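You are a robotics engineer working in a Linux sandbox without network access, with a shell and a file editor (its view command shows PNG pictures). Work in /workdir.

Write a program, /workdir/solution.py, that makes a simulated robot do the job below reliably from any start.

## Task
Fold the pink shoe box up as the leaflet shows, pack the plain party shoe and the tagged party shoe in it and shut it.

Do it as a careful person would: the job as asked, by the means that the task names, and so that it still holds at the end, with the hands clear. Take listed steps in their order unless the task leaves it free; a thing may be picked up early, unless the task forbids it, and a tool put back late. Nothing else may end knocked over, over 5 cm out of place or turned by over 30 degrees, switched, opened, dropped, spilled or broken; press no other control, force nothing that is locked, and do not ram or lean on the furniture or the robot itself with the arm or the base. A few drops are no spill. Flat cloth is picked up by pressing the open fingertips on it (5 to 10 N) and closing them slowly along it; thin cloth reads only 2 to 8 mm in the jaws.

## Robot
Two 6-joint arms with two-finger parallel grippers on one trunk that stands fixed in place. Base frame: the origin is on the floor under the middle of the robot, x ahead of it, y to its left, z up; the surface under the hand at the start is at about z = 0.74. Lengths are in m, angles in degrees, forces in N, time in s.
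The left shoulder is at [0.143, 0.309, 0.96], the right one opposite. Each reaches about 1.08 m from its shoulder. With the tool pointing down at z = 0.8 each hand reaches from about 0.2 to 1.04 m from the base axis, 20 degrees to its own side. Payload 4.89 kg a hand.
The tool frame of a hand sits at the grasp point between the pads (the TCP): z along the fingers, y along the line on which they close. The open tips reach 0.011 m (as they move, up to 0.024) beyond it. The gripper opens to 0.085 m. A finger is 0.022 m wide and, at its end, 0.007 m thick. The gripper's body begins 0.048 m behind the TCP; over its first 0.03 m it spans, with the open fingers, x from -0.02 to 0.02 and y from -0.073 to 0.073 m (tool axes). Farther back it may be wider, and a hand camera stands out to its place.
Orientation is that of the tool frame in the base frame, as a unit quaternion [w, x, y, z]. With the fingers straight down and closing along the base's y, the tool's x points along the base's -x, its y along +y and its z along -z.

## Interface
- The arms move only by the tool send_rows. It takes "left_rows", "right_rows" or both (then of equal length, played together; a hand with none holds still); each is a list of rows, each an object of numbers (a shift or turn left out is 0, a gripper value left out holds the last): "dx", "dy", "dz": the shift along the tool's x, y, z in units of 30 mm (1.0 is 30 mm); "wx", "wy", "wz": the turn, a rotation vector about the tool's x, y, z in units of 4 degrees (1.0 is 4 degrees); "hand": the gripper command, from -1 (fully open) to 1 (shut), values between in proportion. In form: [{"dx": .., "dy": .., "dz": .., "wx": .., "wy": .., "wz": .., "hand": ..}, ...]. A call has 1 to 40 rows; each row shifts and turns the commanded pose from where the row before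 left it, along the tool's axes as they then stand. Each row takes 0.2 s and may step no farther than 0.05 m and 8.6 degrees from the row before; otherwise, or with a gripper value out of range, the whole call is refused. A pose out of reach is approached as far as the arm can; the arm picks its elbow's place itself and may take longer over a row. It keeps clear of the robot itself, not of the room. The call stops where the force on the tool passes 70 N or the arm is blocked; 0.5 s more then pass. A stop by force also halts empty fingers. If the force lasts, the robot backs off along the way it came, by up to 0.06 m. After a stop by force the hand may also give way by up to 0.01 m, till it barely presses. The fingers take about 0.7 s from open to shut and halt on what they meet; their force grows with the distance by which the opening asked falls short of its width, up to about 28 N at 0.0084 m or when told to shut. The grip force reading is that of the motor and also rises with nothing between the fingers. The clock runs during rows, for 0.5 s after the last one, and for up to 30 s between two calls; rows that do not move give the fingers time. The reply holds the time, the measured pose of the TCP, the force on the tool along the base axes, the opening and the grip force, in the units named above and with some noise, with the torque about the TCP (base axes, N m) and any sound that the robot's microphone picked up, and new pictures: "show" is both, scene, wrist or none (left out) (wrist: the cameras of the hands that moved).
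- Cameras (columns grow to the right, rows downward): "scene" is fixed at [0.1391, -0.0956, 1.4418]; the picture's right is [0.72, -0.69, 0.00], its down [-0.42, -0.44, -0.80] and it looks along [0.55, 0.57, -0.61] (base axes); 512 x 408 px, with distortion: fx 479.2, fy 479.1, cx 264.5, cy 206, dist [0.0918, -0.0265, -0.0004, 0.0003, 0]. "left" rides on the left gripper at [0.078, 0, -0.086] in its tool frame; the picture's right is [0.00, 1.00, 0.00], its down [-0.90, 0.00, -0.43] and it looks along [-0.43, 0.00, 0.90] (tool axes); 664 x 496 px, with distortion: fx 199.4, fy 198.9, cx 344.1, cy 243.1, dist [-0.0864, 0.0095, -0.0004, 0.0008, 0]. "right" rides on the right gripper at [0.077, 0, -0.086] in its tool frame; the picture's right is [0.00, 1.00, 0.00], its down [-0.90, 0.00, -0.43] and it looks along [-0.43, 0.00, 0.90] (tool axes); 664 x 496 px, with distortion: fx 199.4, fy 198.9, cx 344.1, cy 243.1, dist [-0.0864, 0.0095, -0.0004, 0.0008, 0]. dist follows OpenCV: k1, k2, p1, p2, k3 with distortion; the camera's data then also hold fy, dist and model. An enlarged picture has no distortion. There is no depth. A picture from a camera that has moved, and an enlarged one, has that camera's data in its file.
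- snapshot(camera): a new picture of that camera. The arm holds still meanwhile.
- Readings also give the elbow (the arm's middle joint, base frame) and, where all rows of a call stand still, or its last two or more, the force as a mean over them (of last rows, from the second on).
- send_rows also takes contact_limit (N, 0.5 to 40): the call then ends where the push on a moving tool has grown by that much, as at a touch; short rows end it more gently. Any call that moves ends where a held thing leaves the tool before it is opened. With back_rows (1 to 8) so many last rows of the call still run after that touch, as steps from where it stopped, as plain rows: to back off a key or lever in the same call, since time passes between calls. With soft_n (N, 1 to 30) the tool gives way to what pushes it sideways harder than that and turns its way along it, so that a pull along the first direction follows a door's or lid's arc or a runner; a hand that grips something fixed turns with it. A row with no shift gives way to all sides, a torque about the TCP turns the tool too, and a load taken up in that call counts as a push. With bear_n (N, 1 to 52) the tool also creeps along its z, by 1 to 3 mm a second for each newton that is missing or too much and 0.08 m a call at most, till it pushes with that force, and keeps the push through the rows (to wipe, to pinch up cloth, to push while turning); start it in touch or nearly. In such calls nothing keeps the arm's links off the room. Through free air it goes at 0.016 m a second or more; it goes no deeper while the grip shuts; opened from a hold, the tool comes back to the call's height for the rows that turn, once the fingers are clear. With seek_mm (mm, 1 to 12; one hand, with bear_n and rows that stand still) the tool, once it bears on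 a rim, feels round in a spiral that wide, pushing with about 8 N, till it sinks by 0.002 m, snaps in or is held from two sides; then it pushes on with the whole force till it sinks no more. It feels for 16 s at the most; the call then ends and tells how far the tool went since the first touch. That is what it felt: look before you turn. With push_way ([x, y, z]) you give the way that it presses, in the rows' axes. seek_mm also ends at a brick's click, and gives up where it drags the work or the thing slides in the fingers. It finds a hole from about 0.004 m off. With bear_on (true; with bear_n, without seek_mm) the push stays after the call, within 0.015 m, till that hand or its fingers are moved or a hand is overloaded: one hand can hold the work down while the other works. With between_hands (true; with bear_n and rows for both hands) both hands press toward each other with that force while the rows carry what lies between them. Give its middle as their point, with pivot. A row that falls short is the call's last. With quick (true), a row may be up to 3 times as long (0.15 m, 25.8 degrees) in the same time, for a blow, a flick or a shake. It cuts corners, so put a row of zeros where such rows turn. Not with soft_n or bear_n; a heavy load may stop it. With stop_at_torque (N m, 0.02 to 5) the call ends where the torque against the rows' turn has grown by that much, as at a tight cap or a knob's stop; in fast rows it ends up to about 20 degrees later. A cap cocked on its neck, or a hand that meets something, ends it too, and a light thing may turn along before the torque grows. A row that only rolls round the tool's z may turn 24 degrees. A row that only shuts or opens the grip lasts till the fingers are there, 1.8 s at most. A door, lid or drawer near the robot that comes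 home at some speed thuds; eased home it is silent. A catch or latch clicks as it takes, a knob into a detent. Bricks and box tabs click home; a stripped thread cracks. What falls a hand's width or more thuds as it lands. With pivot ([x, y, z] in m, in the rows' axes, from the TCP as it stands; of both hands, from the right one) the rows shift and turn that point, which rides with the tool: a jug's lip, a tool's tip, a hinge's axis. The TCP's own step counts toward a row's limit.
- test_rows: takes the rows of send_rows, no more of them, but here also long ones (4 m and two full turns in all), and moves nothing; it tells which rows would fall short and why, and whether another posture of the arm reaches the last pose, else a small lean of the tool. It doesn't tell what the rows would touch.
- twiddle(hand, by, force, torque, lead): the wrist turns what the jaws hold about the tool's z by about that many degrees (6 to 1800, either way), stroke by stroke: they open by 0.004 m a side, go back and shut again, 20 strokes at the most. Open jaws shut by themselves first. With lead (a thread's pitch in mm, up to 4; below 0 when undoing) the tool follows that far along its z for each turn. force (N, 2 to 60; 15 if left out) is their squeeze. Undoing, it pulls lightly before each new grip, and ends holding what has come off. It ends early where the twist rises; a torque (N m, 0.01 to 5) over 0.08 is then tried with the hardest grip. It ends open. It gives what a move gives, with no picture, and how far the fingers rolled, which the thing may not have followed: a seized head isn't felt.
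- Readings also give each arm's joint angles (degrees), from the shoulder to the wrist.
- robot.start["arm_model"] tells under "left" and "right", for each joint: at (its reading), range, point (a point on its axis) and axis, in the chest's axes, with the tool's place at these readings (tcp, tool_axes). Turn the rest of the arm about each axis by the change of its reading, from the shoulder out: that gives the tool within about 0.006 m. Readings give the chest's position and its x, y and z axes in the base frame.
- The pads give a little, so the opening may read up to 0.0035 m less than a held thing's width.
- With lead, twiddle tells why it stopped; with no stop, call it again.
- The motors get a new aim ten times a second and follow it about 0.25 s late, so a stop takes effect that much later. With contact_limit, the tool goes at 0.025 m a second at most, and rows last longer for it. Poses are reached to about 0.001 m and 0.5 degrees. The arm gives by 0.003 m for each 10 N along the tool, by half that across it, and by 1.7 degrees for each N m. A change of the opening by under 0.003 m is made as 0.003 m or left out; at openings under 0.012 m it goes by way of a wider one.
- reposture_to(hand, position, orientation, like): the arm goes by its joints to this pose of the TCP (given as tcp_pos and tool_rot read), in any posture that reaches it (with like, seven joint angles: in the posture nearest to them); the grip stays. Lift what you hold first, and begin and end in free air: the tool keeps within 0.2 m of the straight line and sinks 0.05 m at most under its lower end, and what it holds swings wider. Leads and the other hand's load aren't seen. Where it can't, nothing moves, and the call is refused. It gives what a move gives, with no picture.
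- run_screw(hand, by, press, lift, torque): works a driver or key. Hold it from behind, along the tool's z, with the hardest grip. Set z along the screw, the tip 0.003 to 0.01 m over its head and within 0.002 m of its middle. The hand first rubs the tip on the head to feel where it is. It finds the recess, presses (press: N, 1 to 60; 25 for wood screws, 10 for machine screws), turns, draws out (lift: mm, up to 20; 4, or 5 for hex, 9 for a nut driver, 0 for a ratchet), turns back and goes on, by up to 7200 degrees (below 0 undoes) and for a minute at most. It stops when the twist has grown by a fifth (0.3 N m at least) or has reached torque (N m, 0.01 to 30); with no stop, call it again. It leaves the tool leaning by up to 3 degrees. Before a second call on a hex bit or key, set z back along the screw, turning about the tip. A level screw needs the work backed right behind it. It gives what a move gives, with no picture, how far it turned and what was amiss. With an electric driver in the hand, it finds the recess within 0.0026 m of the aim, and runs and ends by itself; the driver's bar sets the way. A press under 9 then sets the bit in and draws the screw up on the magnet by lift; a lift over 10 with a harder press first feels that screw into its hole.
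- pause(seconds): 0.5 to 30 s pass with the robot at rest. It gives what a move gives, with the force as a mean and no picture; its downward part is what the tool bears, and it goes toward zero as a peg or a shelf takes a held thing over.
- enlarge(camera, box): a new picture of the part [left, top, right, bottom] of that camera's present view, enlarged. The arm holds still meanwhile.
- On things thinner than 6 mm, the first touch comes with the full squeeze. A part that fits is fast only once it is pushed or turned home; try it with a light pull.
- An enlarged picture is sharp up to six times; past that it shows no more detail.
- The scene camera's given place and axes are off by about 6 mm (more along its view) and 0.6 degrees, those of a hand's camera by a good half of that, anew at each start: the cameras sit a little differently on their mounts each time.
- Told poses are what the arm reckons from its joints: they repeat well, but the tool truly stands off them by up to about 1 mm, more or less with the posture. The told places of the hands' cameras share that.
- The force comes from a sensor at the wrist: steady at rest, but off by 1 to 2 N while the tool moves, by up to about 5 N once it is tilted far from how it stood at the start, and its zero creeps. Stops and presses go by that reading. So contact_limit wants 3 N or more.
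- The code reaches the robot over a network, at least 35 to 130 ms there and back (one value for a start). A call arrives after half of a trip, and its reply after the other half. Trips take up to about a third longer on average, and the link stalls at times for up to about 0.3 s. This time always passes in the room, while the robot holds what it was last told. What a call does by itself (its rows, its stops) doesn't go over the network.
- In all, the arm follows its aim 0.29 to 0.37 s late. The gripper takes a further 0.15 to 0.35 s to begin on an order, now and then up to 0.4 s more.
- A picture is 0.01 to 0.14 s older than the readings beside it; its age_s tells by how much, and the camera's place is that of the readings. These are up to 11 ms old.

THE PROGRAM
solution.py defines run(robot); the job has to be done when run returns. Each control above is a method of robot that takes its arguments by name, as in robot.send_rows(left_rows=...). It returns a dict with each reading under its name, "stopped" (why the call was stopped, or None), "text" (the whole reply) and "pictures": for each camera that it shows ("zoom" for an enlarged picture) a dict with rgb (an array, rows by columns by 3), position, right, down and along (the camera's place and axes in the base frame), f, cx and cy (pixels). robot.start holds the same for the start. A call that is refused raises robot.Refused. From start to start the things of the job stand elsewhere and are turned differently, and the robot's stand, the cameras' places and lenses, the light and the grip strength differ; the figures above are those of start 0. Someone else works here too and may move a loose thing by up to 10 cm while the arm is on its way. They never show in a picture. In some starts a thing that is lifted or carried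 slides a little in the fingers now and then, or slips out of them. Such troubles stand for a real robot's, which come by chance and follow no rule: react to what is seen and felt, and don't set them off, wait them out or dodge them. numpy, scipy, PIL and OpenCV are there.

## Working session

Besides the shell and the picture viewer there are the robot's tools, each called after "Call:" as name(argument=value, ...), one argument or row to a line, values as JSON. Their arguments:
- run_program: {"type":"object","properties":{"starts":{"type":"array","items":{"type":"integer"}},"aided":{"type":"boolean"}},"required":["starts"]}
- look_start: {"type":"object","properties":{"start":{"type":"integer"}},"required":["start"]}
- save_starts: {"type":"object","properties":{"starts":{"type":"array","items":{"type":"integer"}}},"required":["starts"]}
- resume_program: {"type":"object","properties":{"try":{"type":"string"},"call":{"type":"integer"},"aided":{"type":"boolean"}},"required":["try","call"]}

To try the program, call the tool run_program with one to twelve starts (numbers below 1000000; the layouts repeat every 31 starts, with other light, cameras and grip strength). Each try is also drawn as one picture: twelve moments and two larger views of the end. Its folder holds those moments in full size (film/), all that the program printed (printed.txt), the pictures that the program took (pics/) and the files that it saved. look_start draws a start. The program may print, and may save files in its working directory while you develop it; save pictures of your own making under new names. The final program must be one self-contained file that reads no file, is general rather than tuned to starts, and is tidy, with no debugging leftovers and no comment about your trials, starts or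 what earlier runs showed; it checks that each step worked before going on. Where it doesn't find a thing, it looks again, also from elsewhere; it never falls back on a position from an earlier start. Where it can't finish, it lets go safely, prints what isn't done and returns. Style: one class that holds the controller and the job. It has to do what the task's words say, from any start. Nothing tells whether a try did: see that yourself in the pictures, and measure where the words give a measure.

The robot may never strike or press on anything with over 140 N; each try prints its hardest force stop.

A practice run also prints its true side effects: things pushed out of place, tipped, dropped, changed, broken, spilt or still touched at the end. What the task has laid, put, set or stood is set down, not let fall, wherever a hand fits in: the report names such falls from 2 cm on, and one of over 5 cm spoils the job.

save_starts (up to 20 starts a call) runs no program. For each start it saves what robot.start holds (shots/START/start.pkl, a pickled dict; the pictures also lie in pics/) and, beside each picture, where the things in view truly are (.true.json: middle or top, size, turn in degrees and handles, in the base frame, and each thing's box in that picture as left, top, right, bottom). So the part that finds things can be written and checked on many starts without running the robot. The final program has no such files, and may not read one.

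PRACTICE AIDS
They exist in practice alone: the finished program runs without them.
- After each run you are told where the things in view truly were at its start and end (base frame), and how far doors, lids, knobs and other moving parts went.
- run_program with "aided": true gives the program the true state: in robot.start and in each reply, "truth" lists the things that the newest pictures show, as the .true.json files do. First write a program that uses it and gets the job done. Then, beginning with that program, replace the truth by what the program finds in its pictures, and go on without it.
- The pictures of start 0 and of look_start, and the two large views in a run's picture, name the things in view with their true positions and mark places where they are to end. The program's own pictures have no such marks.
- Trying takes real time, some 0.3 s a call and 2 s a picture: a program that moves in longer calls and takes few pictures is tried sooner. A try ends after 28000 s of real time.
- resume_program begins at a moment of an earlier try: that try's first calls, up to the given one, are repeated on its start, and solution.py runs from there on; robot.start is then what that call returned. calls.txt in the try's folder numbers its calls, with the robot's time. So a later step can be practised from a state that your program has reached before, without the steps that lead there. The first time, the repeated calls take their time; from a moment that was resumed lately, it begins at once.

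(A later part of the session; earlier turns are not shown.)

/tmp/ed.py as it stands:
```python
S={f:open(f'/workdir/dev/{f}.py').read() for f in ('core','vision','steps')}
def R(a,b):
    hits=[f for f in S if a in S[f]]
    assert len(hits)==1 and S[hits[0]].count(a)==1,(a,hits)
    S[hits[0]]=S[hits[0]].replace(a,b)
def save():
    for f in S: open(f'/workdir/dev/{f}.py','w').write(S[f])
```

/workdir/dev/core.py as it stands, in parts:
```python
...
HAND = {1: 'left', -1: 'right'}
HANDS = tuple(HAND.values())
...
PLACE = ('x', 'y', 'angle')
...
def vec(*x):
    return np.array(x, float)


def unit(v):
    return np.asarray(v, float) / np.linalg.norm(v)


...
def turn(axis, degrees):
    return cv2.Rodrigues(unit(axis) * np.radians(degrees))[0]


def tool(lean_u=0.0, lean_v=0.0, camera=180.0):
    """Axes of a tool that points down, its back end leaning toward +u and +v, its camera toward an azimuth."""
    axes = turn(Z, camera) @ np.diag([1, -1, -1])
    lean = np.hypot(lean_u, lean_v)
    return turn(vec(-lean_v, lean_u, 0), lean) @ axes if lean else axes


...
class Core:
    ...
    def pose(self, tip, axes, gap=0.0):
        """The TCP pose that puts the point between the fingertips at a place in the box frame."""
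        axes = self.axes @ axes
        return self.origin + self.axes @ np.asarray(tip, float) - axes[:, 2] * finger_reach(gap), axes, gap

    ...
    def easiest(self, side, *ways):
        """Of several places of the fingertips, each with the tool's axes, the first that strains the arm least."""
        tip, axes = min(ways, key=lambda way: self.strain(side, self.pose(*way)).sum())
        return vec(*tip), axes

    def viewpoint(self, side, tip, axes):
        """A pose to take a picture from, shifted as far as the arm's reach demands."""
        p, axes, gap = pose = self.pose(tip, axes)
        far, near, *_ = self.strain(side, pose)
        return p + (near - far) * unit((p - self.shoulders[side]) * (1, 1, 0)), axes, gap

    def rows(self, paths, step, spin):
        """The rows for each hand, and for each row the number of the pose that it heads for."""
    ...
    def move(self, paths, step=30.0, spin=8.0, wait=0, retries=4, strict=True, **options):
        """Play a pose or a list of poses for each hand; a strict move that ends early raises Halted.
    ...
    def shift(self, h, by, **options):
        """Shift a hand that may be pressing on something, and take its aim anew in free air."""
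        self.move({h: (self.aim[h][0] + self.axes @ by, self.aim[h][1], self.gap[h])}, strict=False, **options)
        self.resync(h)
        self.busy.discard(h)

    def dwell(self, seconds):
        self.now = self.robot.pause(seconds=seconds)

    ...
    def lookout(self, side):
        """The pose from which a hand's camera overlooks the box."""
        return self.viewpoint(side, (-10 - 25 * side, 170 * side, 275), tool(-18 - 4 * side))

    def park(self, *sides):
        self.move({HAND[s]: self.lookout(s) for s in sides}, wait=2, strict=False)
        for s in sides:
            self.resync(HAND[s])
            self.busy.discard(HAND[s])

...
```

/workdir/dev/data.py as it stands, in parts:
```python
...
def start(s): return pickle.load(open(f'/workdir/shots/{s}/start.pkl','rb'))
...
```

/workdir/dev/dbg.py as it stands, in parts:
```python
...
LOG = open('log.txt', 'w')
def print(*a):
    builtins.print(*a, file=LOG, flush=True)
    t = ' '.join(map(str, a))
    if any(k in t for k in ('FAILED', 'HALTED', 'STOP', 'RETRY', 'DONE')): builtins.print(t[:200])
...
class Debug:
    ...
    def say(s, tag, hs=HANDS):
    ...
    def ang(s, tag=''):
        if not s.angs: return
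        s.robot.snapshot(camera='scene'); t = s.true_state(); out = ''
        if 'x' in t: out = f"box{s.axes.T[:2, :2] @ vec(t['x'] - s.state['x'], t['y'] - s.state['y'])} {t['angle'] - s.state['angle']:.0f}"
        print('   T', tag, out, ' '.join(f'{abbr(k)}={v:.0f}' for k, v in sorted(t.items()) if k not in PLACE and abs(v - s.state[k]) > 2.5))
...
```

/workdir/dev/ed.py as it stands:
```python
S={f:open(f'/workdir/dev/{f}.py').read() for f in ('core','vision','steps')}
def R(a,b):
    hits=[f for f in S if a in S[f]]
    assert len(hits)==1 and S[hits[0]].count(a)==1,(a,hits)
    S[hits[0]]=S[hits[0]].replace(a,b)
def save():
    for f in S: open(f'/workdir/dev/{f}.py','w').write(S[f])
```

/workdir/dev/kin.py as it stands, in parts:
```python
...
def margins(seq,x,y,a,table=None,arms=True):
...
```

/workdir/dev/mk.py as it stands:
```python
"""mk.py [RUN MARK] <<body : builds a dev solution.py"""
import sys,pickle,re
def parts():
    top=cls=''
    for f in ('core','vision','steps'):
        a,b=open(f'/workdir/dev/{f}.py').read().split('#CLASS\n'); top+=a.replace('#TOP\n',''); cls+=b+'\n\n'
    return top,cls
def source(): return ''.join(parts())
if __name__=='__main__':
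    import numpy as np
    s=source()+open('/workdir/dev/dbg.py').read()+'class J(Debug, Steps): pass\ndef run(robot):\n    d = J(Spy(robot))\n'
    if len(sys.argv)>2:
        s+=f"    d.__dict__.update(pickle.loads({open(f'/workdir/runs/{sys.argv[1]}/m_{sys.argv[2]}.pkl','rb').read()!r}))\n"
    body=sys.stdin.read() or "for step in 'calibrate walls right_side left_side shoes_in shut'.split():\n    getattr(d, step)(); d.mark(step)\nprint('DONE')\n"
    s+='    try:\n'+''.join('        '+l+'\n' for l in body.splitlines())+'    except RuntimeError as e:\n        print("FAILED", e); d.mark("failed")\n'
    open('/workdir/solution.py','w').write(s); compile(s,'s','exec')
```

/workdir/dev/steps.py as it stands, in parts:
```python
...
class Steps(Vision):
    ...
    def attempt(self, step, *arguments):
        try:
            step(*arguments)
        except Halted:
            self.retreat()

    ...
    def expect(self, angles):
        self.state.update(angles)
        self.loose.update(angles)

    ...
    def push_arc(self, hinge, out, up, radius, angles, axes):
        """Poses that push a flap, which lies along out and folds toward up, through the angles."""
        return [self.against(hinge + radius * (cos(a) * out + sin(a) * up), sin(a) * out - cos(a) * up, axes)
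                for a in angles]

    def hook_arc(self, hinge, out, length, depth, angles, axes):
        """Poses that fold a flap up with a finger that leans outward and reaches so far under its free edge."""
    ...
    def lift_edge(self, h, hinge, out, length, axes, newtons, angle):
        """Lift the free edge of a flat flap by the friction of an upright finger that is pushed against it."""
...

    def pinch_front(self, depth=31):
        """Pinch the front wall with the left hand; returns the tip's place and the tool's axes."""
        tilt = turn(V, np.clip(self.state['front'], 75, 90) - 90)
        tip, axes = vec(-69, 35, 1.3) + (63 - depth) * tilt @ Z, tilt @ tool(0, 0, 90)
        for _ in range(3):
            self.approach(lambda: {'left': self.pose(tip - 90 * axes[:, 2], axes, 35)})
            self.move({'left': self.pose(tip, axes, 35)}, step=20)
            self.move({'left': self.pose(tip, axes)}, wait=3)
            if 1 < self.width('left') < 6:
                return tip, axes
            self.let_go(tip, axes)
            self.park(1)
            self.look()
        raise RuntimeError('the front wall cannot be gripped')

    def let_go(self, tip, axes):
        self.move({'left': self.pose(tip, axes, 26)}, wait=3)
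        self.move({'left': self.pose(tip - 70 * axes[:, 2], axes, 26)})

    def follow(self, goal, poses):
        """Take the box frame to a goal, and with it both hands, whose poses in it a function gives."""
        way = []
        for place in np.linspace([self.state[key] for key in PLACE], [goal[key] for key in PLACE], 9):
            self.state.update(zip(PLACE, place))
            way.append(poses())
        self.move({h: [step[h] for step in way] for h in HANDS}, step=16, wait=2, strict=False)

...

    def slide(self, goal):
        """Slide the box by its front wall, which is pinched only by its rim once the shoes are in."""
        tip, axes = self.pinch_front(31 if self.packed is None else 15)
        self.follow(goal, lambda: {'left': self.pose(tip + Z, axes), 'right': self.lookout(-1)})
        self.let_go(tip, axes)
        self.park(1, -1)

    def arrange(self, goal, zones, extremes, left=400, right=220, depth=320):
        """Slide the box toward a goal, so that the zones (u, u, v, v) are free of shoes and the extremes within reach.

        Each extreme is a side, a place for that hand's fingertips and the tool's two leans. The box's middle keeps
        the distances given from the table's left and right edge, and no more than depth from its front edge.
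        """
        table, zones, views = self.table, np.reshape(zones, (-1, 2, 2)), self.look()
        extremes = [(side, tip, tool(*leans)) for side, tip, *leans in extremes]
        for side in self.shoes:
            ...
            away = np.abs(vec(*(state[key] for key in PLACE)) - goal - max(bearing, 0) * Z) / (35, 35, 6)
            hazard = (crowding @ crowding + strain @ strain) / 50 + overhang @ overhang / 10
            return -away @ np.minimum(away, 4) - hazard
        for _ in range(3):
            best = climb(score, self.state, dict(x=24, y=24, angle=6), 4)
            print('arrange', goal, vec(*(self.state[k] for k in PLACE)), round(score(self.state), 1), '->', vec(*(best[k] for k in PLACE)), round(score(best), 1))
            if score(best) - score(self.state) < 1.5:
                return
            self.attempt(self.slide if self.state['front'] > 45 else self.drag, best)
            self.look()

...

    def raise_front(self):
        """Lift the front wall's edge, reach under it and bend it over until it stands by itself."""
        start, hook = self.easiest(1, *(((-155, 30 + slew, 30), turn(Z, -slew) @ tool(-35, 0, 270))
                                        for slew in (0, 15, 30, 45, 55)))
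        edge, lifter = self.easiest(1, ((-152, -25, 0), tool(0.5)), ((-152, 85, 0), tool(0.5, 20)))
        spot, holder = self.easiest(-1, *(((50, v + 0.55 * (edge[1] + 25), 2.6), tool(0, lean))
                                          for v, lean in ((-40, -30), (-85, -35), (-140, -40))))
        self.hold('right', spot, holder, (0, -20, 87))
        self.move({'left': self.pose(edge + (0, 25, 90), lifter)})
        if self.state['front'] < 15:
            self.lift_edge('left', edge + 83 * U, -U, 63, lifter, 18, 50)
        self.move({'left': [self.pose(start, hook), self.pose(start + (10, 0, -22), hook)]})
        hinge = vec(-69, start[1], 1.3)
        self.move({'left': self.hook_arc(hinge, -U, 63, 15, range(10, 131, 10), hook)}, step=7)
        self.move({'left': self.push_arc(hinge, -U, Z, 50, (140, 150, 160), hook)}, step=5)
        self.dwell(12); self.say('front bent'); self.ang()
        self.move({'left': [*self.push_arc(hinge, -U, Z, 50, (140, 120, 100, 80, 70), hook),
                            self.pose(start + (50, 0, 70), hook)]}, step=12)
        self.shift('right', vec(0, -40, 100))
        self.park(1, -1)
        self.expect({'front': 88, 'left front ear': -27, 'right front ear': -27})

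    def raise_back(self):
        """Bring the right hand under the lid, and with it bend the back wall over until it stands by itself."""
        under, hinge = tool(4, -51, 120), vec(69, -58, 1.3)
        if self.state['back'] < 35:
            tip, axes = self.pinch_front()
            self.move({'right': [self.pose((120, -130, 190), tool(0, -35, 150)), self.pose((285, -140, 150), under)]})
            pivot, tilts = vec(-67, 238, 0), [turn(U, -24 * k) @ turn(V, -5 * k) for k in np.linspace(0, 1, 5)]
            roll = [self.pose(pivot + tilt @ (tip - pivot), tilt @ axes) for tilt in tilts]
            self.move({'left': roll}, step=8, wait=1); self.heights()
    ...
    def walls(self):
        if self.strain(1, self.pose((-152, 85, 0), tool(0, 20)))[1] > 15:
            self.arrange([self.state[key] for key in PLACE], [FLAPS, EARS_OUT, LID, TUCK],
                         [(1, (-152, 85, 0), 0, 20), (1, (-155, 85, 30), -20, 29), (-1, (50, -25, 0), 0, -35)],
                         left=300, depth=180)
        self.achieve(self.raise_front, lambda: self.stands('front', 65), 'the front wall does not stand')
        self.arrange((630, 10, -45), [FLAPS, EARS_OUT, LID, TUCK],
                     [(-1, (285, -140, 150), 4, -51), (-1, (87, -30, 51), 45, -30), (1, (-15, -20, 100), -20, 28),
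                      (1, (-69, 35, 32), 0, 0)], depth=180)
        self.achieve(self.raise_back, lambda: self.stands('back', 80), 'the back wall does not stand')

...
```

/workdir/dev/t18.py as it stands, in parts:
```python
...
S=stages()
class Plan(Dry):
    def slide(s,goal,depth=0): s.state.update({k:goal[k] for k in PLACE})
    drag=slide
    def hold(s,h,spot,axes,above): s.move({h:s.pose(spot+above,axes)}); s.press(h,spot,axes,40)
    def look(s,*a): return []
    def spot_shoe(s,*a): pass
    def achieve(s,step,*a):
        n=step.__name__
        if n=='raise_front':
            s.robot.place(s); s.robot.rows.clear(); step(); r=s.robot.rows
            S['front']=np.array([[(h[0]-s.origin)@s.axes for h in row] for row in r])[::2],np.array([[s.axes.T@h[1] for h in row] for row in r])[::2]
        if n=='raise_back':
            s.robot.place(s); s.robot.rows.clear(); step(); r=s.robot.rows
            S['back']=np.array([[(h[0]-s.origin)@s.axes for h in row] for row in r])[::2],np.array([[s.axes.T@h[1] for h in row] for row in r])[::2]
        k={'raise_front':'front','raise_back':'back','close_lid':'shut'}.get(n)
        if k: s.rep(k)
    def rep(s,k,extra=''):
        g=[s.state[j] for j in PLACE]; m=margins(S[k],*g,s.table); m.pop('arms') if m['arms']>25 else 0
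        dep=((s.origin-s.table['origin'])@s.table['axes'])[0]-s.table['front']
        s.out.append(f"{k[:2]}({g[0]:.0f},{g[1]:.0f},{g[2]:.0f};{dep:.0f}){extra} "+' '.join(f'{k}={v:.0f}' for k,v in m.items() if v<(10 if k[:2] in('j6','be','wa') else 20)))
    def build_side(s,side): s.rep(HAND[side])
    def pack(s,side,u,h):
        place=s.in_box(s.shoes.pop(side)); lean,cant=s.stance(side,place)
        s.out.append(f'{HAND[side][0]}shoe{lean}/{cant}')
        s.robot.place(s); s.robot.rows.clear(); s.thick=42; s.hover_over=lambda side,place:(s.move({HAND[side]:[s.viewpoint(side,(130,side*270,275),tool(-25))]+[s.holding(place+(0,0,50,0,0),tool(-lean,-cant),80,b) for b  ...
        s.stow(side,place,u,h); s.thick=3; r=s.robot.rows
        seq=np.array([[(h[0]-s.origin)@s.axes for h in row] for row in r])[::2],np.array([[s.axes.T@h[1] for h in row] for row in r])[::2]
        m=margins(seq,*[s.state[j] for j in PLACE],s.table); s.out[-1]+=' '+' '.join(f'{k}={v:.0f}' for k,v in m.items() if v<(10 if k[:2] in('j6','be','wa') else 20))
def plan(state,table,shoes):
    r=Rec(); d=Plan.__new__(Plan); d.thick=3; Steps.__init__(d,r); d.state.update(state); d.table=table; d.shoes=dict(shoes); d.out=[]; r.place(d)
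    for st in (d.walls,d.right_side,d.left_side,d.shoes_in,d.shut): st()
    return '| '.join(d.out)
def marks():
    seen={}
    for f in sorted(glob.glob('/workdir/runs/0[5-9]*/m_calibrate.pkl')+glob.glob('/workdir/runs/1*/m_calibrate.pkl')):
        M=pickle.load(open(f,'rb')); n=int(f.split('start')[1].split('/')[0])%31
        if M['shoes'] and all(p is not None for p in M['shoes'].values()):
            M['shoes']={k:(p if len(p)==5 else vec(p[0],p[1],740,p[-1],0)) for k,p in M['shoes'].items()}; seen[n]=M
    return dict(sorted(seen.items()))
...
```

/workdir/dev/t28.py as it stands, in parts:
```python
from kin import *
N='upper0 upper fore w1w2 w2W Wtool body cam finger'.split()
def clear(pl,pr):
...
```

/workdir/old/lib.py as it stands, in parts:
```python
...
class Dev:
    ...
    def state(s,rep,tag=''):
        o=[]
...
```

Call:
resume_program(
  try="086_start20",
  call=17,
  aided=true,
)

```text
start 20: the program ran to its end; ended at 45 s after 9 calls; force stops 2, the hardest at 70 N; side effects: none; picture: runs/095_start20/film.png
truly, at the start (base frame, m): pink shoe box middle [0.372, 0.426, 0.741], turned -67.0 degrees; plain party shoe middle [0.619, 0.697, 0.76], turned 2.0 degrees; pink shoe box inside top [0.375, 0.427, 0.743], turned -67.0 degrees; tagged party shoe middle [0.578, 0.189, 0.76], turned 2.0 degrees; steel shank middle [0.665, -0.027, 0.779], turned 180.0 degrees; leather sole middle [0.625, -0.105, 0.782], turned 180.0 degrees; sole rest middle [0.625, -0.08, 0.77], turned -180.0 degrees; pink shoe box right inner wall middle [0.454, 0.233, 0.741], turned to 0.0 degrees (shut 90.0, open 0.0); unsoled court shoe middle [0.625, -0.229, 0.83], turned -180.0 degrees; pink shoe box left inner wall middle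 [0.29, 0.618, 0.741], turned to 0.0 degrees (shut 90.0, open 0.0); pink shoe box right wall top middle [0.44, 0.265, 0.741], turned to 0.0 degrees (shut 90.0, open 0.0); pink shoe box left wall top middle [0.303, 0.587, 0.741], turned to 0.0 degrees (shut 90.0, open 0.0); pink shoe box left back ear middle [0.41, 0.59, 0.741], turned to 0.0 degrees (shut 90.0, open 0.0); pink shoe box right outer wall middle [0.427, 0.297, 0.741], turned to 0.0 degrees (shut 90.0, open 0.0); pink shoe box left outer wall middle [0.317, 0.555, 0.741], turned to 0.0 degrees (shut 90.0, open 0.0); pink shoe box right back ear middle [0.516, 0.34, 0.741], turned to 0.0 degrees (shut 90.0, open 0.0)
truly, at the end (base frame, m): pink shoe box middle [0.371, 0.431, 0.741], turned -67.0 degrees; plain party shoe middle [0.619, 0.697, 0.76], turned 2.0 degrees; pink shoe box inside top [0.375, 0.432, 0.743], turned -67.0 degrees; tagged party shoe middle [0.578, 0.189, 0.76], turned 2.0 degrees; pink shoe box left back ear middle [0.411, 0.594, 0.742], turned to 0.1 degrees (shut 90.0, open 0.0); pink shoe box back wall middle [0.464, 0.469, 0.742], turned to 0.0 degrees (shut 90.0, open 0.0); pink shoe box left lid wing middle [0.511, 0.619, 0.742], turned to 0.0 degrees (shut 90.0, open 0.0); pink shoe box right outer wall middle [0.425, 0.301, 0.742], turned to 0.0 degrees (shut 90.0, open 0.0); pink shoe box right back ear middle [0.515, 0.343, 0.742], turned to 0.0 degrees (shut 90.0, open 0.0); pink shoe box left outer wall middle [0.317, 0.56, 0.742], turned to 0.0 degrees (shut 90.0, open 0.0); pink shoe box right wall top middle [0.438, 0.269, 0.742], turned to -0.0 degrees (shut 90.0, open 0.0); pink shoe box left wall top middle [0.304, 0.592, 0.742], turned to -0.0 degrees (shut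 90.0, open 0.0); pink shoe box left inner wall middle [0.291, 0.624, 0.742], turned to -0.0 degrees (shut 90.0, open 0.0); pink shoe box lid middle [0.555, 0.507, 0.742], turned to -0.0 degrees (shut 90.0, open 0.0); pink shoe box front wall middle [0.278, 0.392, 0.742], turned to 0.0 degrees (shut 90.0, open 0.0); pink shoe box right inner wall middle [0.451, 0.237, 0.742], turned to -0.0 degrees (shut 90.0, open 0.0)
truly, parts that move: pink shoe box right inner wall turns from 90 (shut) to 0 (open) degrees: 0 at the start, 0 to 0 on the way, -0 at the end; pink shoe box left inner wall turns from 90 (shut) to 0 (open) degrees: 0 at the start, 0 to 0 on the way, -0 at the end; pink shoe box right wall top turns from 90 (shut) to 0 (open) degrees: 0 at the start, 0 to 0 on the way, -0 at the end; pink shoe box left wall top turns from 90 (shut) to 0 (open) degrees: 0 at the start, 0 to 0 on the way, -0 at the end; pink shoe box left back ear turns from 90 (shut) to 0 (open) degrees: 0 at the start, 0 to 0.1 on the way, 0.1 at the end; pink shoe box right outer wall turns from 90 (shut) to 0 (open) degrees: 0 at the start, 0 to 0 on the way, 0 at the end; pink shoe box left outer wall turns from 90 (shut) to 0 (open) degrees: 0 at the start, 0 to 0.1 on the way, 0 at the end; pink shoe box right back ear turns from 90 (shut) to 0 (open) degrees: 0 at the start, 0 to 0 on the way, 0 at the end
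[4] |l [14 79 3] F[ 0 -0 2] w0.0 |r [ 51 -119 3] F[-0 0 1] w0.0 STOP in row 5 (left hand): the force on the tool passed its limit at 70 N (the readings are from after the stop); the commanded pose is 
[4] f |l [14 79 3] F[ 0 -0 2] w0.0 |r [ 51 -119 3] F[-0 0 1] w0.0 STOP in row 5 (left hand): the force on the tool passed its limit at 70 N (the readings are from after the stop); the commanded pose i
[6] |l [-2 51 3] F[-0 -1 2] w0.0 |r [ 65 -137 3] F[-1 0 1] w0.0 STOP in row 3 (left hand): the force on the tool passed its limit at 70 N (the readings are from after the stop); the commanded pose is 
[6] f |l [-2 51 3] F[-0 -1 2] w0.0 |r [ 65 -137 3] F[-1 0 1] w0.0 STOP in row 3 (left hand): the force on the tool passed its limit at 70 N (the readings are from after the stop); the commanded pose i
[3] p |l [ 46 100 3] F[-2 -1 10] w0.0 err[ 1 -0 3] |r [ 46 -100 3] F[-1 -1 6] w0.0 err[ 1 -0 3]
[4] |l [14 79 3] F[ 0 -0 2] w0.0 |r [ 51 -119 3] F[-0 0 1] w0.0 STOP in row 5 (left hand): the force on the tool passed its limit at 70 N (the readings are from after the stop); the commanded pose is now the measured one
[4] f |l [14 79 3] F[ 0 -0 2] w0.0 |r [ 51 -119 3] F[-0 0 1] w0.0 STOP in row 5 (left hand): the force on the tool passed its limit at 70 N (the readings are from after the stop); the commanded pose is now the measured one
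   T  box[-14.8 -33.9] 12 
[6] |l [-2 51 3] F[-0 -1 2] w0.0 |r [ 65 -137 3] F[-1 0 1] w0.0 STOP in row 3 (left hand): the force on the tool passed its limit at 70 N (the readings are from after the stop); the commanded pose is now the measured one
[6] f |l [-2 51 3] F[-0 -1 2] w0.0 |r [ 65 -137 3] F[-1 0 1] w0.0 STOP in row 3 (left hand): the force on the tool passed its limit at 70 N (the readings are from after the stop); the commanded pose is now the measured one
   T  box[-15.8 -68.3] 24 
   T  box[-15.8 -68.3] 24
```

```bash
cd /workdir; python3 dev/mk.py 086_start20 calibrate <<'EOF'
import builtins
d.angs = True
def both(z): return {h: d.pose((45, side * 100, z), tool()) for side, h in HAND.items()}
d.move(both(120), wait=2); d.move(both(12)); d.move(both(4), step=4, wait=2); d.say('p')
d.move(both(4), wait=5, bear_n=6); d.say('b')
places = np.linspace([d.state[k] for k in PLACE], [388, 499, -1], 17)[1:]
for part in np.split(places, 2):
    way = []
    for place in part: d.state.update(zip(PLACE, place)); way.append(both(4))
    d.move({h: [w[h] for w in way] for h in HANDS}, wait=2, strict=False, bear_n=6); d.say('f'); d.ang()
d.move(both(120)); d.ang()
LOG.flush(); builtins.print(open('log.txt').read())
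EOF
```

```text
(no output)
```

Call:
resume_program(
  try="086_start20",
  call=17,
  aided=true,
)

```text
start 20: the program ran to its end; ended at 47 s after 10 calls; force stops 2, the hardest at 70 N; side effects: none; picture: runs/096_start20/film.png
truly, at the start (base frame, m): pink shoe box middle [0.372, 0.426, 0.741], turned -67.0 degrees; plain party shoe middle [0.619, 0.697, 0.76], turned 2.0 degrees; pink shoe box inside top [0.375, 0.427, 0.743], turned -67.0 degrees; tagged party shoe middle [0.578, 0.189, 0.76], turned 2.0 degrees; steel shank middle [0.665, -0.027, 0.779], turned 180.0 degrees; leather sole middle [0.625, -0.105, 0.782], turned 180.0 degrees; sole rest middle [0.625, -0.08, 0.77], turned -180.0 degrees; pink shoe box right inner wall middle [0.454, 0.233, 0.741], turned to 0.0 degrees (shut 90.0, open 0.0); unsoled court shoe middle [0.625, -0.229, 0.83], turned -180.0 degrees; pink shoe box left inner wall middle [0.29, 0.618, 0.741], turned to 0.0 degrees (shut 90.0, open 0.0); pink shoe box right wall top middle [0.44, 0.265, 0.741], turned to 0.0 degrees (shut 90.0, open 0.0); pink shoe box left wall top middle [0.303, 0.587, 0.741], turned to 0.0 degrees (shut 90.0, open 0.0); pink shoe box left back ear middle [0.41, 0.59, 0.741], turned to 0.0 degrees (shut 90.0, open 0.0); pink shoe box right outer wall middle [0.427, 0.297, 0.741], turned to 0.0 degrees (shut 90.0, open 0.0); pink shoe box left outer wall middle [0.317, 0.555, 0.741], turned to 0.0 degrees (shut 90.0, open 0.0); pink shoe box right back ear middle [0.516, 0.34, 0.741], turned to 0.0 degrees (shut 90.0, open 0.0)
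truly, at the end (base frame, m): pink shoe box middle [0.369, 0.436, 0.741], turned -68.0 degrees; plain party shoe middle [0.619, 0.697, 0.76], turned 2.0 degrees; pink shoe box inside top [0.373, 0.438, 0.743], turned -68.0 degrees; tagged party shoe middle [0.578, 0.189, 0.76], turned 2.0 degrees; pink shoe box left back ear middle [0.411, 0.6, 0.742], turned to 0.0 degrees (shut 90.0, open 0.0); pink shoe box left lid wing middle [0.512, 0.623, 0.742], turned to 0.0 degrees (shut 90.0, open 0.0); pink shoe box back wall middle [0.463, 0.474, 0.741], turned to 0.0 degrees (shut 90.0, open 0.0); pink shoe box right outer wall middle [0.422, 0.306, 0.742], turned to 0.0 degrees (shut 90.0, open 0.0); pink shoe box right back ear middle [0.512, 0.347, 0.742], turned to 0.0 degrees (shut 90.0, open 0.0); pink shoe box left outer wall middle [0.317, 0.566, 0.742], turned to 0.0 degrees (shut 90.0, open 0.0); pink shoe box right wall top middle [0.435, 0.274, 0.742], turned to -0.0 degrees (shut 90.0, open 0.0); pink shoe box left wall top middle [0.304, 0.599, 0.742], turned to -0.0 degrees (shut 90.0, open 0.0); pink shoe box left inner wall middle [0.292, 0.631, 0.742], turned to -0.0 degrees (shut 90.0, open 0.0); pink shoe box lid middle [0.555, 0.511, 0.741], turned to -0.0 degrees (shut 90.0, open 0.0); pink shoe box front wall middle [0.276, 0.399, 0.742], turned to 0.0 degrees (shut 90.0, open 0.0); pink shoe box right inner wall middle [0.447, 0.242, 0.742], turned to -0.0 degrees (shut 90.0, open 0.0)
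truly, parts that move: pink shoe box right inner wall turns from 90 (shut) to 0 (open) degrees: 0 at the start, 0 to 0 on the way, -0 at the end; pink shoe box left inner wall turns from 90 (shut) to 0 (open) degrees: 0 at the start, 0 to 0 on the way, -0 at the end; pink shoe box right wall top turns from 90 (shut) to 0 (open) degrees: 0 at the start, 0 to 0 on the way, -0 at the end; pink shoe box left wall top turns from 90 (shut) to 0 (open) degrees: 0 at the start, 0 to 0 on the way, -0 at the end; pink shoe box left back ear turns from 90 (shut) to 0 (open) degrees: 0 at the start, 0 to 0.1 on the way, 0 at the end; pink shoe box right outer wall turns from 90 (shut) to 0 (open) degrees: 0 at the start, 0 to 0 on the way, 0 at the end; pink shoe box left outer wall turns from 90 (shut) to 0 (open) degrees: 0 at the start, 0 to 0 on the way, 0 at the end; pink shoe box right back ear turns from 90 (shut) to 0 (open) degrees: 0 at the start, 0 to 0 on the way, 0 at the end
[5] |l [22 84 3] F[0 0 1] w0.0 |r [ 51 -116 3] F[-0 1 1] w0.0 STOP in row 5 (left hand): the force on the tool passed its limit at 70 N (the readings are from after the stop); the commanded pose is no
[5] f |l [22 84 3] F[0 0 1] w0.0 |r [ 51 -116 3] F[-0 1 1] w0.0 STOP in row 5 (left hand): the force on the tool passed its limit at 70 N (the readings are from after the stop); the commanded pose is 
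[7] |l [ 5 60 3] F[ 0 -0 1] w0.0 |r [ 63 -132 3] F[-0 0 2] w0.0 STOP in row 3 (left hand): the force on the tool passed its limit at 70 N (the readings are from after the stop); the commanded pose is 
[7] f |l [ 5 60 3] F[ 0 -0 1] w0.0 |r [ 63 -132 3] F[-0 0 2] w0.0 STOP in row 3 (left hand): the force on the tool passed its limit at 70 N (the readings are from after the stop); the commanded pose i
[3] p |l [ 46 100 4] F[ 1 -0 0] w0.0 |r [ 46 -100 4] F[0 0 0] w0.0
[4] b |l [ 46 100 3] F[-0 -0 4] w0.0 |r [ 46 -101 3] F[-1 -1 6] w0.0
[5] |l [22 84 3] F[0 0 1] w0.0 |r [ 51 -116 3] F[-0 1 1] w0.0 STOP in row 5 (left hand): the force on the tool passed its limit at 70 N (the readings are from after the stop); the commanded pose is now the measured one
[5] f |l [22 84 3] F[0 0 1] w0.0 |r [ 51 -116 3] F[-0 1 1] w0.0 STOP in row 5 (left hand): the force on the tool passed its limit at 70 N (the readings are from after the stop); the commanded pose is now the measured one
   T  box[-14.9 -28.8] 11 
[7] |l [ 5 60 3] F[ 0 -0 1] w0.0 |r [ 63 -132 3] F[-0 0 2] w0.0 STOP in row 3 (left hand): the force on the tool passed its limit at 70 N (the readings are from after the stop); the commanded pose is now the measured one
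[7] f |l [ 5 60 3] F[ 0 -0 1] w0.0 |r [ 63 -132 3] F[-0 0 2] w0.0 STOP in row 3 (left hand): the force on the tool passed its limit at 70 N (the readings are from after the stop); the commanded pose is now the measured one
   T  box[-17.9 -63.3] 23 
   T  box[-17.9 -63.3] 23
```

```bash
cd /workdir/dev; cat > e.py <<'EOF'
from ed import *
s=S['steps']; a=s.index('    def follow('); b=s.index('    def arrange(')
S['steps']=s[:a]+'''    def slide(self, goal):
        """Slide the box by its front wall, which is leaned in if it is too near and pinched by its rim over shoes."""
        near = 'front' in self.loose and self.strain(1, self.pose((-69, 35, 32), tool()))[1] > 10
        tip, axes = self.pinch_front(31 if self.packed is None else 15, 16 * near)
        paths = {h: [] for h in HANDS}
        for place in np.linspace([self.state[key] for key in PLACE], [goal[key] for key in PLACE], 9):
            self.state.update(zip(PLACE, place))
            paths['left'].append(self.pose(tip + Z, axes))
            paths['right'].append(self.lookout(-1))
        self.move(paths, step=16, wait=2, strict=False)
        self.let_go(tip, axes)
        self.park(1, -1)

'''+s[b:]
R("self.attempt(self.slide if self.state['front'] > 45 else self.drag, best)","self.attempt(self.slide, best)")
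R("def pinch_front(self, depth=31):","def pinch_front(self, depth=31, lean=0):")
R("np.clip(self.state['front'], 75, 90) - 90)","np.clip(self.state['front'], 75, 90) - 90 + lean)")
s=S['steps']; a=s.index('    def raise_front('); b=s.index('    def raise_back(')
S['steps']=s[:a]+'''    def front_ways(self, side):
        """How the hand of a side best lifts the front wall's edge and hooks under it, and the other holds the base."""
        lift = self.easiest(side, *(((-152, side * v, 0), tool(0.5, side * lean)) for v, lean in ((-25, 0), (85, 20))))
        hook = self.easiest(side, *(((-155, side * (30 + a), 30), turn(Z, -side * a) @ tool(-35, 0, 180 + 90 * side))
                                    for a in (0, 15, 30, 45, 55)))
        hold = self.easiest(-side, *(((50, 0.55 * lift[0][1] - side * v, 2.6), tool(0, -side * lean))
                                     for v, lean in ((26, 30), (71, 35), (126, 40))))
        return lift, hook, hold

    def raise_front(self):
        """Lift the front wall's edge, reach under it and bend it over until it stands by itself."""
        def strain(side):
            ways = zip((side, side, -side), self.front_ways(side))
            return sum(self.strain(arm, self.pose(*way)).sum() for arm, way in ways) - 10 * side
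        side = min(HAND, key=strain)
        h, ((edge, lifter), (start, hook), (spot, holder)) = HAND[side], self.front_ways(side)
        hinge = vec(-69, start[1], 1.3); print('front', side, edge, start, spot)
        self.hold(HAND[-side], spot, holder, (0, -20 * side, 87))
        self.move({h: self.pose(edge + (0, 25 * side, 90), lifter)})
        if self.state['front'] < 15:
            self.lift_edge(h, edge + 83 * U, -U, 63, lifter, 18, 50)
        self.move({h: [self.pose(start, hook), self.pose(start + (10, 0, -22), hook)]})
        self.move({h: self.hook_arc(hinge, -U, 63, 15, range(10, 131, 10), hook)}, step=7)
        self.move({h: self.push_arc(hinge, -U, Z, 50, (140, 150, 160), hook)}, step=5)
        self.dwell(12); self.say('front bent'); self.ang()
        self.move({h: [*self.push_arc(hinge, -U, Z, 50, (140, 120, 100, 80, 70), hook),
                       self.pose(start + (50, 0, 70), hook)]}, step=12)
        self.shift(HAND[-side], vec(0, -40 * side, 100))
        self.park(1, -1)
        self.expect({'front': 88, 'left front ear': -27, 'right front ear': -27})

'''+s[b:]
s=S['steps']; a=s.index("        if self.strain(1, self.pose((-152, 85, 0)"); b=s.index("        self.achieve(self.raise_front")
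S['steps']=s[:a]+s[b:]
R('''        p, axes, gap = pose = self.pose(tip, axes)
        far, near, *_ = self.strain(side, pose)
        return p + (near - far) * unit((p - self.shoulders[side]) * (1, 1, 0)), axes, gap
''','''        p, axes, gap = pose = self.pose(tip, axes)
        far, near, across, _ = self.strain(side, pose)
        own, other = (unit((p - self.shoulders[s]) * (1, 1, 0)) for s in (side, -side))
        return p + (near - far) * own + 1.3 * across * other, axes, gap
''')
save()
s=open('t18.py').read()
s=s.replace("m=margins(S[k],*g,s.table); m.pop","m=margins(S[k],*g,s.table); extra+='R'*(k=='front' and s.log[-1][1]<0) if k=='front' else ''; m.pop")
s=s.replace("class Plan(Dry):","LOG=[]\nNS['print']=lambda *a,**k: LOG.append(a) if a[0]=='front' else None\nclass Plan(Dry):\n    log=LOG")
open('t18.py','w').write(s)
EOF
python3 e.py; python3 t18.py 2>&1 | cut -c1-260 > /tmp/plan_new.txt; cut -c1-40 /tmp/plan_new.txt | tr '\n' ' '; echo; grep -E "^(0|15|20) " /tmp/plan_new.txt
```

```text
0 fr(548,477,2;176) | ba(497,453,-22;125 1 fr(676,-88,-19;168) | ba(655,-40,-45;1 2 fr(627,-86,-39;180) | ba(630,-11,-45;1 3 fr(615,0,-71;160) | ba(630,6,-45;166)  4 fr(564,-63,-32;168) | ba(618,6,-44;157 5 fr(692,69,-65;164) | ba(632,27,-42;152 6 fr(693,46,-59;180) | ba(630,22,-41;153 7 fr(691,-4,-54;164) | ba(640,8,-43;120) 8 fr(700,-57,-28;160) | ba(667,-33,-45;1 9 fr(674,-139,-59;152) | ba(674,-91,-44; 10 fr(658,-12,-35;148) | ba(631,-0,-45;1 11 fr(534,-46,-26;140) | ba(621,2,-45;16 12 fr(663,11,-66;140) | ba(633,8,-44;121 13 fr(663,-38,-59;172) | ba(633,4,-45;12 14 fr(704,85,-53;164) | ba(632,25,-41;15 15 fr(628,34,-30;144) | ba(697,70,-48;16 17 fr(709,10,-51;172) | ba(637,10,-44;12 19 fr(709,10,-51;172) | ba(637,10,-44;12 20 fr(372,427,23;148)R arms=9 links=-36|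 
0 fr(548,477,2;176) | ba(497,453,-22;125) bench=-33| ri(599,444,-18;226) links=11| le(569,324,-1;195) | lshoe0/0 | rshoe20/0 | sh(641,252,-22;266) 
15 fr(628,34,-30;144) | ba(697,70,-48;168) | ri(646,88,-61;119) links=-17| le(598,13,-22;137) | lshoe25/0 | rshoe0/0 | sh(601,-11,-25;156) 
20 fr(372,427,23;148)R arms=9 links=-36| ba(408,439,-16;184) nearL=8 bench=-2 links=-23| ri(543,421,5;319) bench=-19| le(546,334,4;321) nearL=20| lshoe0/0 | rshoe15/0 | sh(564,202,-32;337) nearL=1 arms=15 links=-30
```

```bash
cd /workdir/dev; cat > t29.py <<'EOF'
from t18 import *
from t28 import clear
import builtins
M=marks()[int(sys.argv[1])]
orig=Plan.rep
def rep(s,k,extra=''):
    P,R=S[k]; B=s.axes; res=[(clear(*((P[i,j]@B.T+s.origin,B@R[i,j]) for j in (0,1))),P[i].round()) for i in range(len(P))]
    c=min(res,key=lambda r:r[0][0]); builtins.print(k,c[0][:5],c[1].tolist())
    orig(s,k,extra)
Plan.rep=rep
print(plan(M['state'],M['table'],M['shoes'])); print(LOG)
EOF
python3 t29.py 20 | sed 's/array//g; s/np.int64//g; s/  */ /g'
```

```text
front (9, 'upper0', (0), 'cam', (4)) [[50.0, 1.0, 56.0], [-113.0, -96.0, 120.0]]
back (22, 'upper0', (0), 'body', (0)) [[-20.0, 209.0, 32.0], [-89.0, -38.0, 167.0]]
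right (47, 'Wtool', (4), 'body', (4)) [[-4.0, 46.0, 34.0], [33.0, -72.0, 45.0]]
left (47, 'body', (0), 'Wtool', (4)) [[33.0, 72.0, 45.0], [-4.0, -46.0, 34.0]]
shut (15, 'upper0', (0), 'Wtool', (0)) [[-168.0, 123.0, 205.0], [-30.0, -97.0, 95.0]]
fr(372,427,23;148)R arms=9 links=-36| ba(408,439,-16;184) nearL=8 bench=-2 links=-23| ri(543,421,5;319) bench=-19| le(546,334,4;321) nearL=20| lshoe0/0 | rshoe15/0 | sh(564,202,-32;337) nearL=1 arms=15 links=-30
[('front', -1, ([-152., -85., 0.]), ([-155., -85., 30.]), ([ 50. , -20.8, 2.6]))]
```

```bash
cd /workdir; python3 dev/mk.py </dev/null
```

```text
(no output)
```

Call:
run_program(
  starts=[20],
  aided=true,
)

```text
start 20: the program ran to its end; ended at 179 s after 92 calls; force stops 0; side effects: none; picture: runs/097_start20/film.png
truly, at the start (base frame, m): pink shoe box middle [0.372, 0.426, 0.741], turned -67.0 degrees; plain party shoe middle [0.619, 0.697, 0.76], turned 2.0 degrees; pink shoe box inside top [0.375, 0.427, 0.743], turned -67.0 degrees; tagged party shoe middle [0.578, 0.189, 0.76], turned 2.0 degrees; steel shank middle [0.665, -0.027, 0.779], turned 180.0 degrees; leather sole middle [0.625, -0.105, 0.782], turned 180.0 degrees; sole rest middle [0.625, -0.08, 0.77], turned -180.0 degrees; pink shoe box right inner wall middle [0.454, 0.233, 0.741], turned to 0.0 degrees (shut 90.0, open 0.0); unsoled court shoe middle [0.625, -0.229, 0.83], turned -180.0 degrees; pink shoe box left inner wall middle [0.29, 0.618, 0.741], turned to 0.0 degrees (shut 90.0, open 0.0); pink shoe box right wall top middle [0.44, 0.265, 0.741], turned to 0.0 degrees (shut 90.0, open 0.0); pink shoe box left wall top middle [0.303, 0.587, 0.741], turned to 0.0 degrees (shut 90.0, open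 0.0); pink shoe box left back ear middle [0.41, 0.59, 0.741], turned to 0.0 degrees (shut 90.0, open 0.0); pink shoe box right outer wall middle [0.427, 0.297, 0.741], turned to 0.0 degrees (shut 90.0, open 0.0); pink shoe box left outer wall middle [0.317, 0.555, 0.741], turned to 0.0 degrees (shut 90.0, open 0.0); pink shoe box right back ear middle [0.516, 0.34, 0.741], turned to 0.0 degrees (shut 90.0, open 0.0)
truly, at the end (base frame, m): pink shoe box middle [0.372, 0.429, 0.741], turned -66.0 degrees; plain party shoe middle [0.619, 0.697, 0.76], turned 2.0 degrees; pink shoe box inside top [0.376, 0.43, 0.743], turned -66.0 degrees; tagged party shoe middle [0.578, 0.189, 0.76], turned 2.0 degrees; pink shoe box right front ear middle [0.352, 0.274, 0.772], turned to -23.2 degrees (shut 90.0, open 0.0); pink shoe box right wall top middle [0.443, 0.269, 0.742], turned to -0.0 degrees (shut 90.0, open 0.0); pink shoe box right outer wall middle [0.429, 0.301, 0.742], turned to 0.0 degrees (shut 90.0, open 0.0); pink shoe box right inner wall middle [0.457, 0.237, 0.742], turned to -0.0 degrees (shut 90.0, open 0.0); pink shoe box left back ear middle [0.408, 0.593, 0.742], turned to 0.0 degrees (shut 90.0, open 0.0); pink shoe box right back ear middle [0.518, 0.344, 0.742], turned to 0.1 degrees (shut 90.0, open 0.0); pink shoe box left inner wall middle [0.287, 0.62, 0.742], turned to -0.0 degrees (shut 90.0, open 0.0); pink shoe box left wall top middle [0.301, 0.589, 0.742], turned to -0.0 degrees (shut 90.0, open 0.0); pink shoe box left outer wall middle [0.315, 0.557, 0.742], turned to 0.1 degrees (shut 90.0, open 0.0); pink shoe box left lid wing middle [0.507, 0.62, 0.742], turned to -0.0 degrees (shut 90.0, open 0.0); pink shoe box front wall middle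 [0.309, 0.401, 0.773], turned to 90.5 degrees (shut 90.0, open 0.0); pink shoe box left front ear middle [0.243, 0.517, 0.772], turned to -26.0 degrees (shut 90.0, open 0.0)
truly, parts that move: pink shoe box right inner wall turns from 90 (shut) to 0 (open) degrees: 0 at the start, 0 to 0 on the way, -0 at the end; pink shoe box left inner wall turns from 90 (shut) to 0 (open) degrees: 0 at the start, 0 to 0 on the way, -0 at the end; pink shoe box right wall top turns from 90 (shut) to 0 (open) degrees: 0 at the start, 0 to 0 on the way, -0 at the end; pink shoe box left wall top turns from 90 (shut) to 0 (open) degrees: 0 at the start, 0 to 0 on the way, -0 at the end; pink shoe box left back ear turns from 90 (shut) to 0 (open) degrees: 0 at the start, 0 to 0 on the way, 0 at the end; pink shoe box right outer wall turns from 90 (shut) to 0 (open) degrees: 0 at the start, 0 to 0 on the way, 0 at the end; pink shoe box left outer wall turns from 90 (shut) to 0 (open) degrees: 0 at the start, 0 to 0.1 on the way, 0.1 at the end; pink shoe box right back ear turns from 90 (shut) to 0 (open) degrees: 0 at the start, 0 to 0.1 on the way, 0.1 at the end
[39] HALTED |l [ 53 -20 3] F[ 5 -2 42] w0.0 err[3 1 0] |r [-100 -85 66] F[ 1 0 -1] w0.0 ## right hand out of reach, approached as far as the arm can: row 12 (row 12: the arm would meet the other arm; 
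[51] HALTED |l [-55 66 150] F[ 1 -1 0] w29.2 ## left hand out of reach, approached as far as the arm can: row 10 (row 10: the arm would meet the robot's body; short by 0.007 m and 2.0 degrees)
[58] HALTED |l [-55 67 150] F[ 1 -1 -0] w29.6 ## left hand out of reach, approached as far as the arm can: row 10 (row 10: the arm would meet the robot's body; short by 0.008 m and 3.0 degrees)
[65] HALTED |l [-54 66 151] F[ 1 -1 -0] w29.2 ## left hand out of reach, approached as far as the arm can: row 10 (row 10: the arm would meet the robot's body; short by 0.008 m and 3.0 degrees)
[72] HALTED |l [-54 66 151] F[ 1 -1 0] w29.2 ## left hand out of reach, approached as far as the arm can: row 10 (row 10: the arm would meet the robot's body; short by 0.009 m and 3.0 degrees)
[78] RETRY the back wall does not stand
[79] HALTED |l [-55 66 150] F[ 1 -1 0] w29.2 ## left hand out of reach, approached as far as the arm can: row 10 (row 10: the arm would meet the robot's body; short by 0.007 m and 2.0 degrees)
[85] RETRY the back wall does not stand
[86] HALTED |l [-54 65 149] F[ 1 -0 1] w29.2 ## left hand out of reach, approached as far as the arm can: row 10 (row 10: the arm would meet the robot's body; short by 0.007 m and 2.0 degrees)
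[92] RETRY the back wall does not stand
FAILED the back wall does not stand
```

```bash
cd /workdir/dev; cat > e.py <<'EOF'
from ed import *
R("""        self.park(1, -1)
        self.expect({'front': 88, 'left front ear': -27, 'right front ear': -27})
""","""        self.park(1, -1)
""")
R("""        self.dwell(12); self.say('front bent'); self.ang()
""","""        self.dwell(12); self.say('front bent'); self.ang()
        self.expect({'front': 88, 'left front ear': -27, 'right front ear': -27})
""")
R("""        self.park(1, -1)
        self.expect({'back': 92, 'lid': 0, 'left back ear': -35, 'right back ear': -35})
""","""        self.park(1, -1)
""")
R("""        self.dwell(12); self.say('back bent'); self.ang('back bent')
""","""        self.dwell(12); self.say('back bent'); self.ang('back bent')
        self.expect({'back': 92, 'lid': 0, 'left back ear': -35, 'right back ear': -35})
""")
R("""        self.park(side)
        self.expect({name: 88})
""","""        self.park(side)
""")
R("""        self.dwell(10); self.say('ear')
""","""        self.dwell(10); self.say('ear')
        self.expect({name: 88})
""")
R("""        self.park(1)
        self.expect({'tuck': 47})
""","""        self.park(1)
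""")
R("""        self.dwell(12); self.say('tuck')
""","""        self.dwell(12); self.say('tuck')
        self.expect({'tuck': 47})
""")
save()
EOF
python3 e.py; cd ..; python3 dev/mk.py </dev/null; grep -n "front bent\|lifted" runs/097_start20/log.txt
```

```text
8:lifted 17.8 [-17.1  -6.2  10.7] centre -0.2 low 1.0
9:[38] front bent |l [ 53 -20 3] F[ 5 -2 41] w0.0 err[3 1 0] |r [-27 -85 29] F[-11 -1 9] w0.0 err[-3 0 5]
```

Call:
run_program(
  starts=[20],
  aided=true,
)

```text
start 20: the program ran to its end; ended at 193 s after 100 calls; force stops 2, the hardest at 70 N; side effects: none; picture: runs/098_start20/film.png
truly, at the start (base frame, m): pink shoe box middle [0.372, 0.426, 0.741], turned -67.0 degrees; plain party shoe middle [0.619, 0.697, 0.76], turned 2.0 degrees; pink shoe box inside top [0.375, 0.427, 0.743], turned -67.0 degrees; tagged party shoe middle [0.578, 0.189, 0.76], turned 2.0 degrees; steel shank middle [0.665, -0.027, 0.779], turned 180.0 degrees; leather sole middle [0.625, -0.105, 0.782], turned 180.0 degrees; sole rest middle [0.625, -0.08, 0.77], turned -180.0 degrees; pink shoe box right inner wall middle [0.454, 0.233, 0.741], turned to 0.0 degrees (shut 90.0, open 0.0); unsoled court shoe middle [0.625, -0.229, 0.83], turned -180.0 degrees; pink shoe box left inner wall middle [0.29, 0.618, 0.741], turned to 0.0 degrees (shut 90.0, open 0.0); pink shoe box right wall top middle [0.44, 0.265, 0.741], turned to 0.0 degrees (shut 90.0, open 0.0); pink shoe box left wall top middle [0.303, 0.587, 0.741], turned to 0.0 degrees (shut 90.0, open 0.0); pink shoe box left back ear middle [0.41, 0.59, 0.741], turned to 0.0 degrees (shut 90.0, open 0.0); pink shoe box right outer wall middle [0.427, 0.297, 0.741],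 turned to 0.0 degrees (shut 90.0, open 0.0); pink shoe box left outer wall middle [0.317, 0.555, 0.741], turned to 0.0 degrees (shut 90.0, open 0.0); pink shoe box right back ear middle [0.516, 0.34, 0.741], turned to 0.0 degrees (shut 90.0, open 0.0)
truly, at the end (base frame, m): pink shoe box middle [0.372, 0.429, 0.742], turned -66.0 degrees; plain party shoe middle [0.619, 0.697, 0.76], turned 2.0 degrees; pink shoe box inside top [0.376, 0.43, 0.743], turned -66.0 degrees; tagged party shoe middle [0.578, 0.189, 0.76], turned 2.0 degrees; pink shoe box right front ear middle [0.346, 0.271, 0.769], turned to -22.7 degrees (shut 90.0, open 0.0); pink shoe box right wall top middle [0.442, 0.269, 0.742], turned to -0.0 degrees (shut 90.0, open 0.0); pink shoe box right outer wall middle [0.428, 0.3, 0.742], turned to 0.1 degrees (shut 90.0, open 0.0); pink shoe box right inner wall middle [0.456, 0.237, 0.742], turned to -0.0 degrees (shut 90.0, open 0.0); pink shoe box left back ear middle [0.408, 0.593, 0.742], turned to 0.0 degrees (shut 90.0, open 0.0); pink shoe box left inner wall middle [0.288, 0.62, 0.742], turned to 0.0 degrees (shut 90.0, open 0.0); pink shoe box right back ear middle [0.518, 0.344, 0.742], turned to 0.0 degrees (shut 90.0, open 0.0); pink shoe box left wall top middle [0.302, 0.589, 0.742], turned to 0.0 degrees (shut 90.0, open 0.0); pink shoe box left outer wall middle [0.316, 0.557, 0.742], turned to 0.5 degrees (shut 90.0, open 0.0); pink shoe box left lid wing middle [0.508, 0.62, 0.742], turned to 0.1 degrees (shut 90.0, open 0.0); pink shoe box front wall middle [0.303, 0.398, 0.772], turned to 79.0 degrees (shut 90.0, open 0.0); pink shoe box left front ear middle [0.238, 0.515, 0.769], turned to -26.1 degrees (shut 90.0, open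 0.0)
truly, parts that move: pink shoe box right inner wall turns from 90 (shut) to 0 (open) degrees: 0 at the start, 0 to 0 on the way, -0 at the end; pink shoe box left inner wall turns from 90 (shut) to 0 (open) degrees: 0 at the start, 0 to 0 on the way, 0 at the end; pink shoe box right wall top turns from 90 (shut) to 0 (open) degrees: 0 at the start, 0 to 0 on the way, -0 at the end; pink shoe box left wall top turns from 90 (shut) to 0 (open) degrees: 0 at the start, 0 to 0 on the way, 0 at the end; pink shoe box left back ear turns from 90 (shut) to 0 (open) degrees: 0 at the start, 0 to 0 on the way, 0 at the end; pink shoe box right outer wall turns from 90 (shut) to 0 (open) degrees: 0 at the start, 0 to 0.1 on the way, 0.1 at the end; pink shoe box left outer wall turns from 90 (shut) to 0 (open) degrees: 0 at the start, 0 to 0.5 on the way, 0.5 at the end; pink shoe box right back ear turns from 90 (shut) to 0 (open) degrees: 0 at the start, 0 to 0 on the way, 0 at the end
[38] HALTED |l [ 53 -19 3] F[ 4 -1 40] w0.0 err[3 0 0] |r [-101 -84 66] F[ 1 1 -0] w0.0 ## right hand out of reach, approached as far as the arm can: row 12 (row 12: the arm would meet the other arm; 
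[53] HALTED |l [-61 36 55] F[ 1 -1 4] w40.7 STOP in row 5 (left hand): the force on the tool passed its limit at 70 N (the readings are from after the stop); the commanded pose is now the measured one
[63] HALTED |l [-65 36 39] F[0 0 4] w39.9 ## left hand out of reach, approached as far as the arm can: row 5 (row 5: the arm would meet the robot's body; short by 0.005 m and 0.0 degrees)
[73] HALTED |l [-61 35 56] F[-0 -1 3] w38.0 STOP in row 5 (left hand): the force on the tool passed its limit at 70 N (the readings are from after the stop); the commanded pose is now the measured one
[80] HALTED |l [-58 63 146] F[ 1 -1 0] w32.3 ## left hand out of reach, approached as far as the arm can: row 11 (row 11: the arm would meet the robot's body; short by 0.025 m and 8.0 degrees)
[86] RETRY the back wall does not stand
[87] HALTED |l [-59 62 147] F[ 1 -1 0] w32.8 ## left hand out of reach, approached as far as the arm can: row 11 (row 11: the arm would meet the robot's body; short by 0.023 m and 7.0 degrees)
[93] RETRY the back wall does not stand
[94] HALTED |l [-59 63 146] F[ 2 -1 0] w32.3 ## left hand out of reach, approached as far as the arm can: row 11 (row 11: the arm would meet the robot's body; short by 0.025 m and 8.0 degrees)
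[100] RETRY the back wall does not stand
FAILED the back wall does not stand
```

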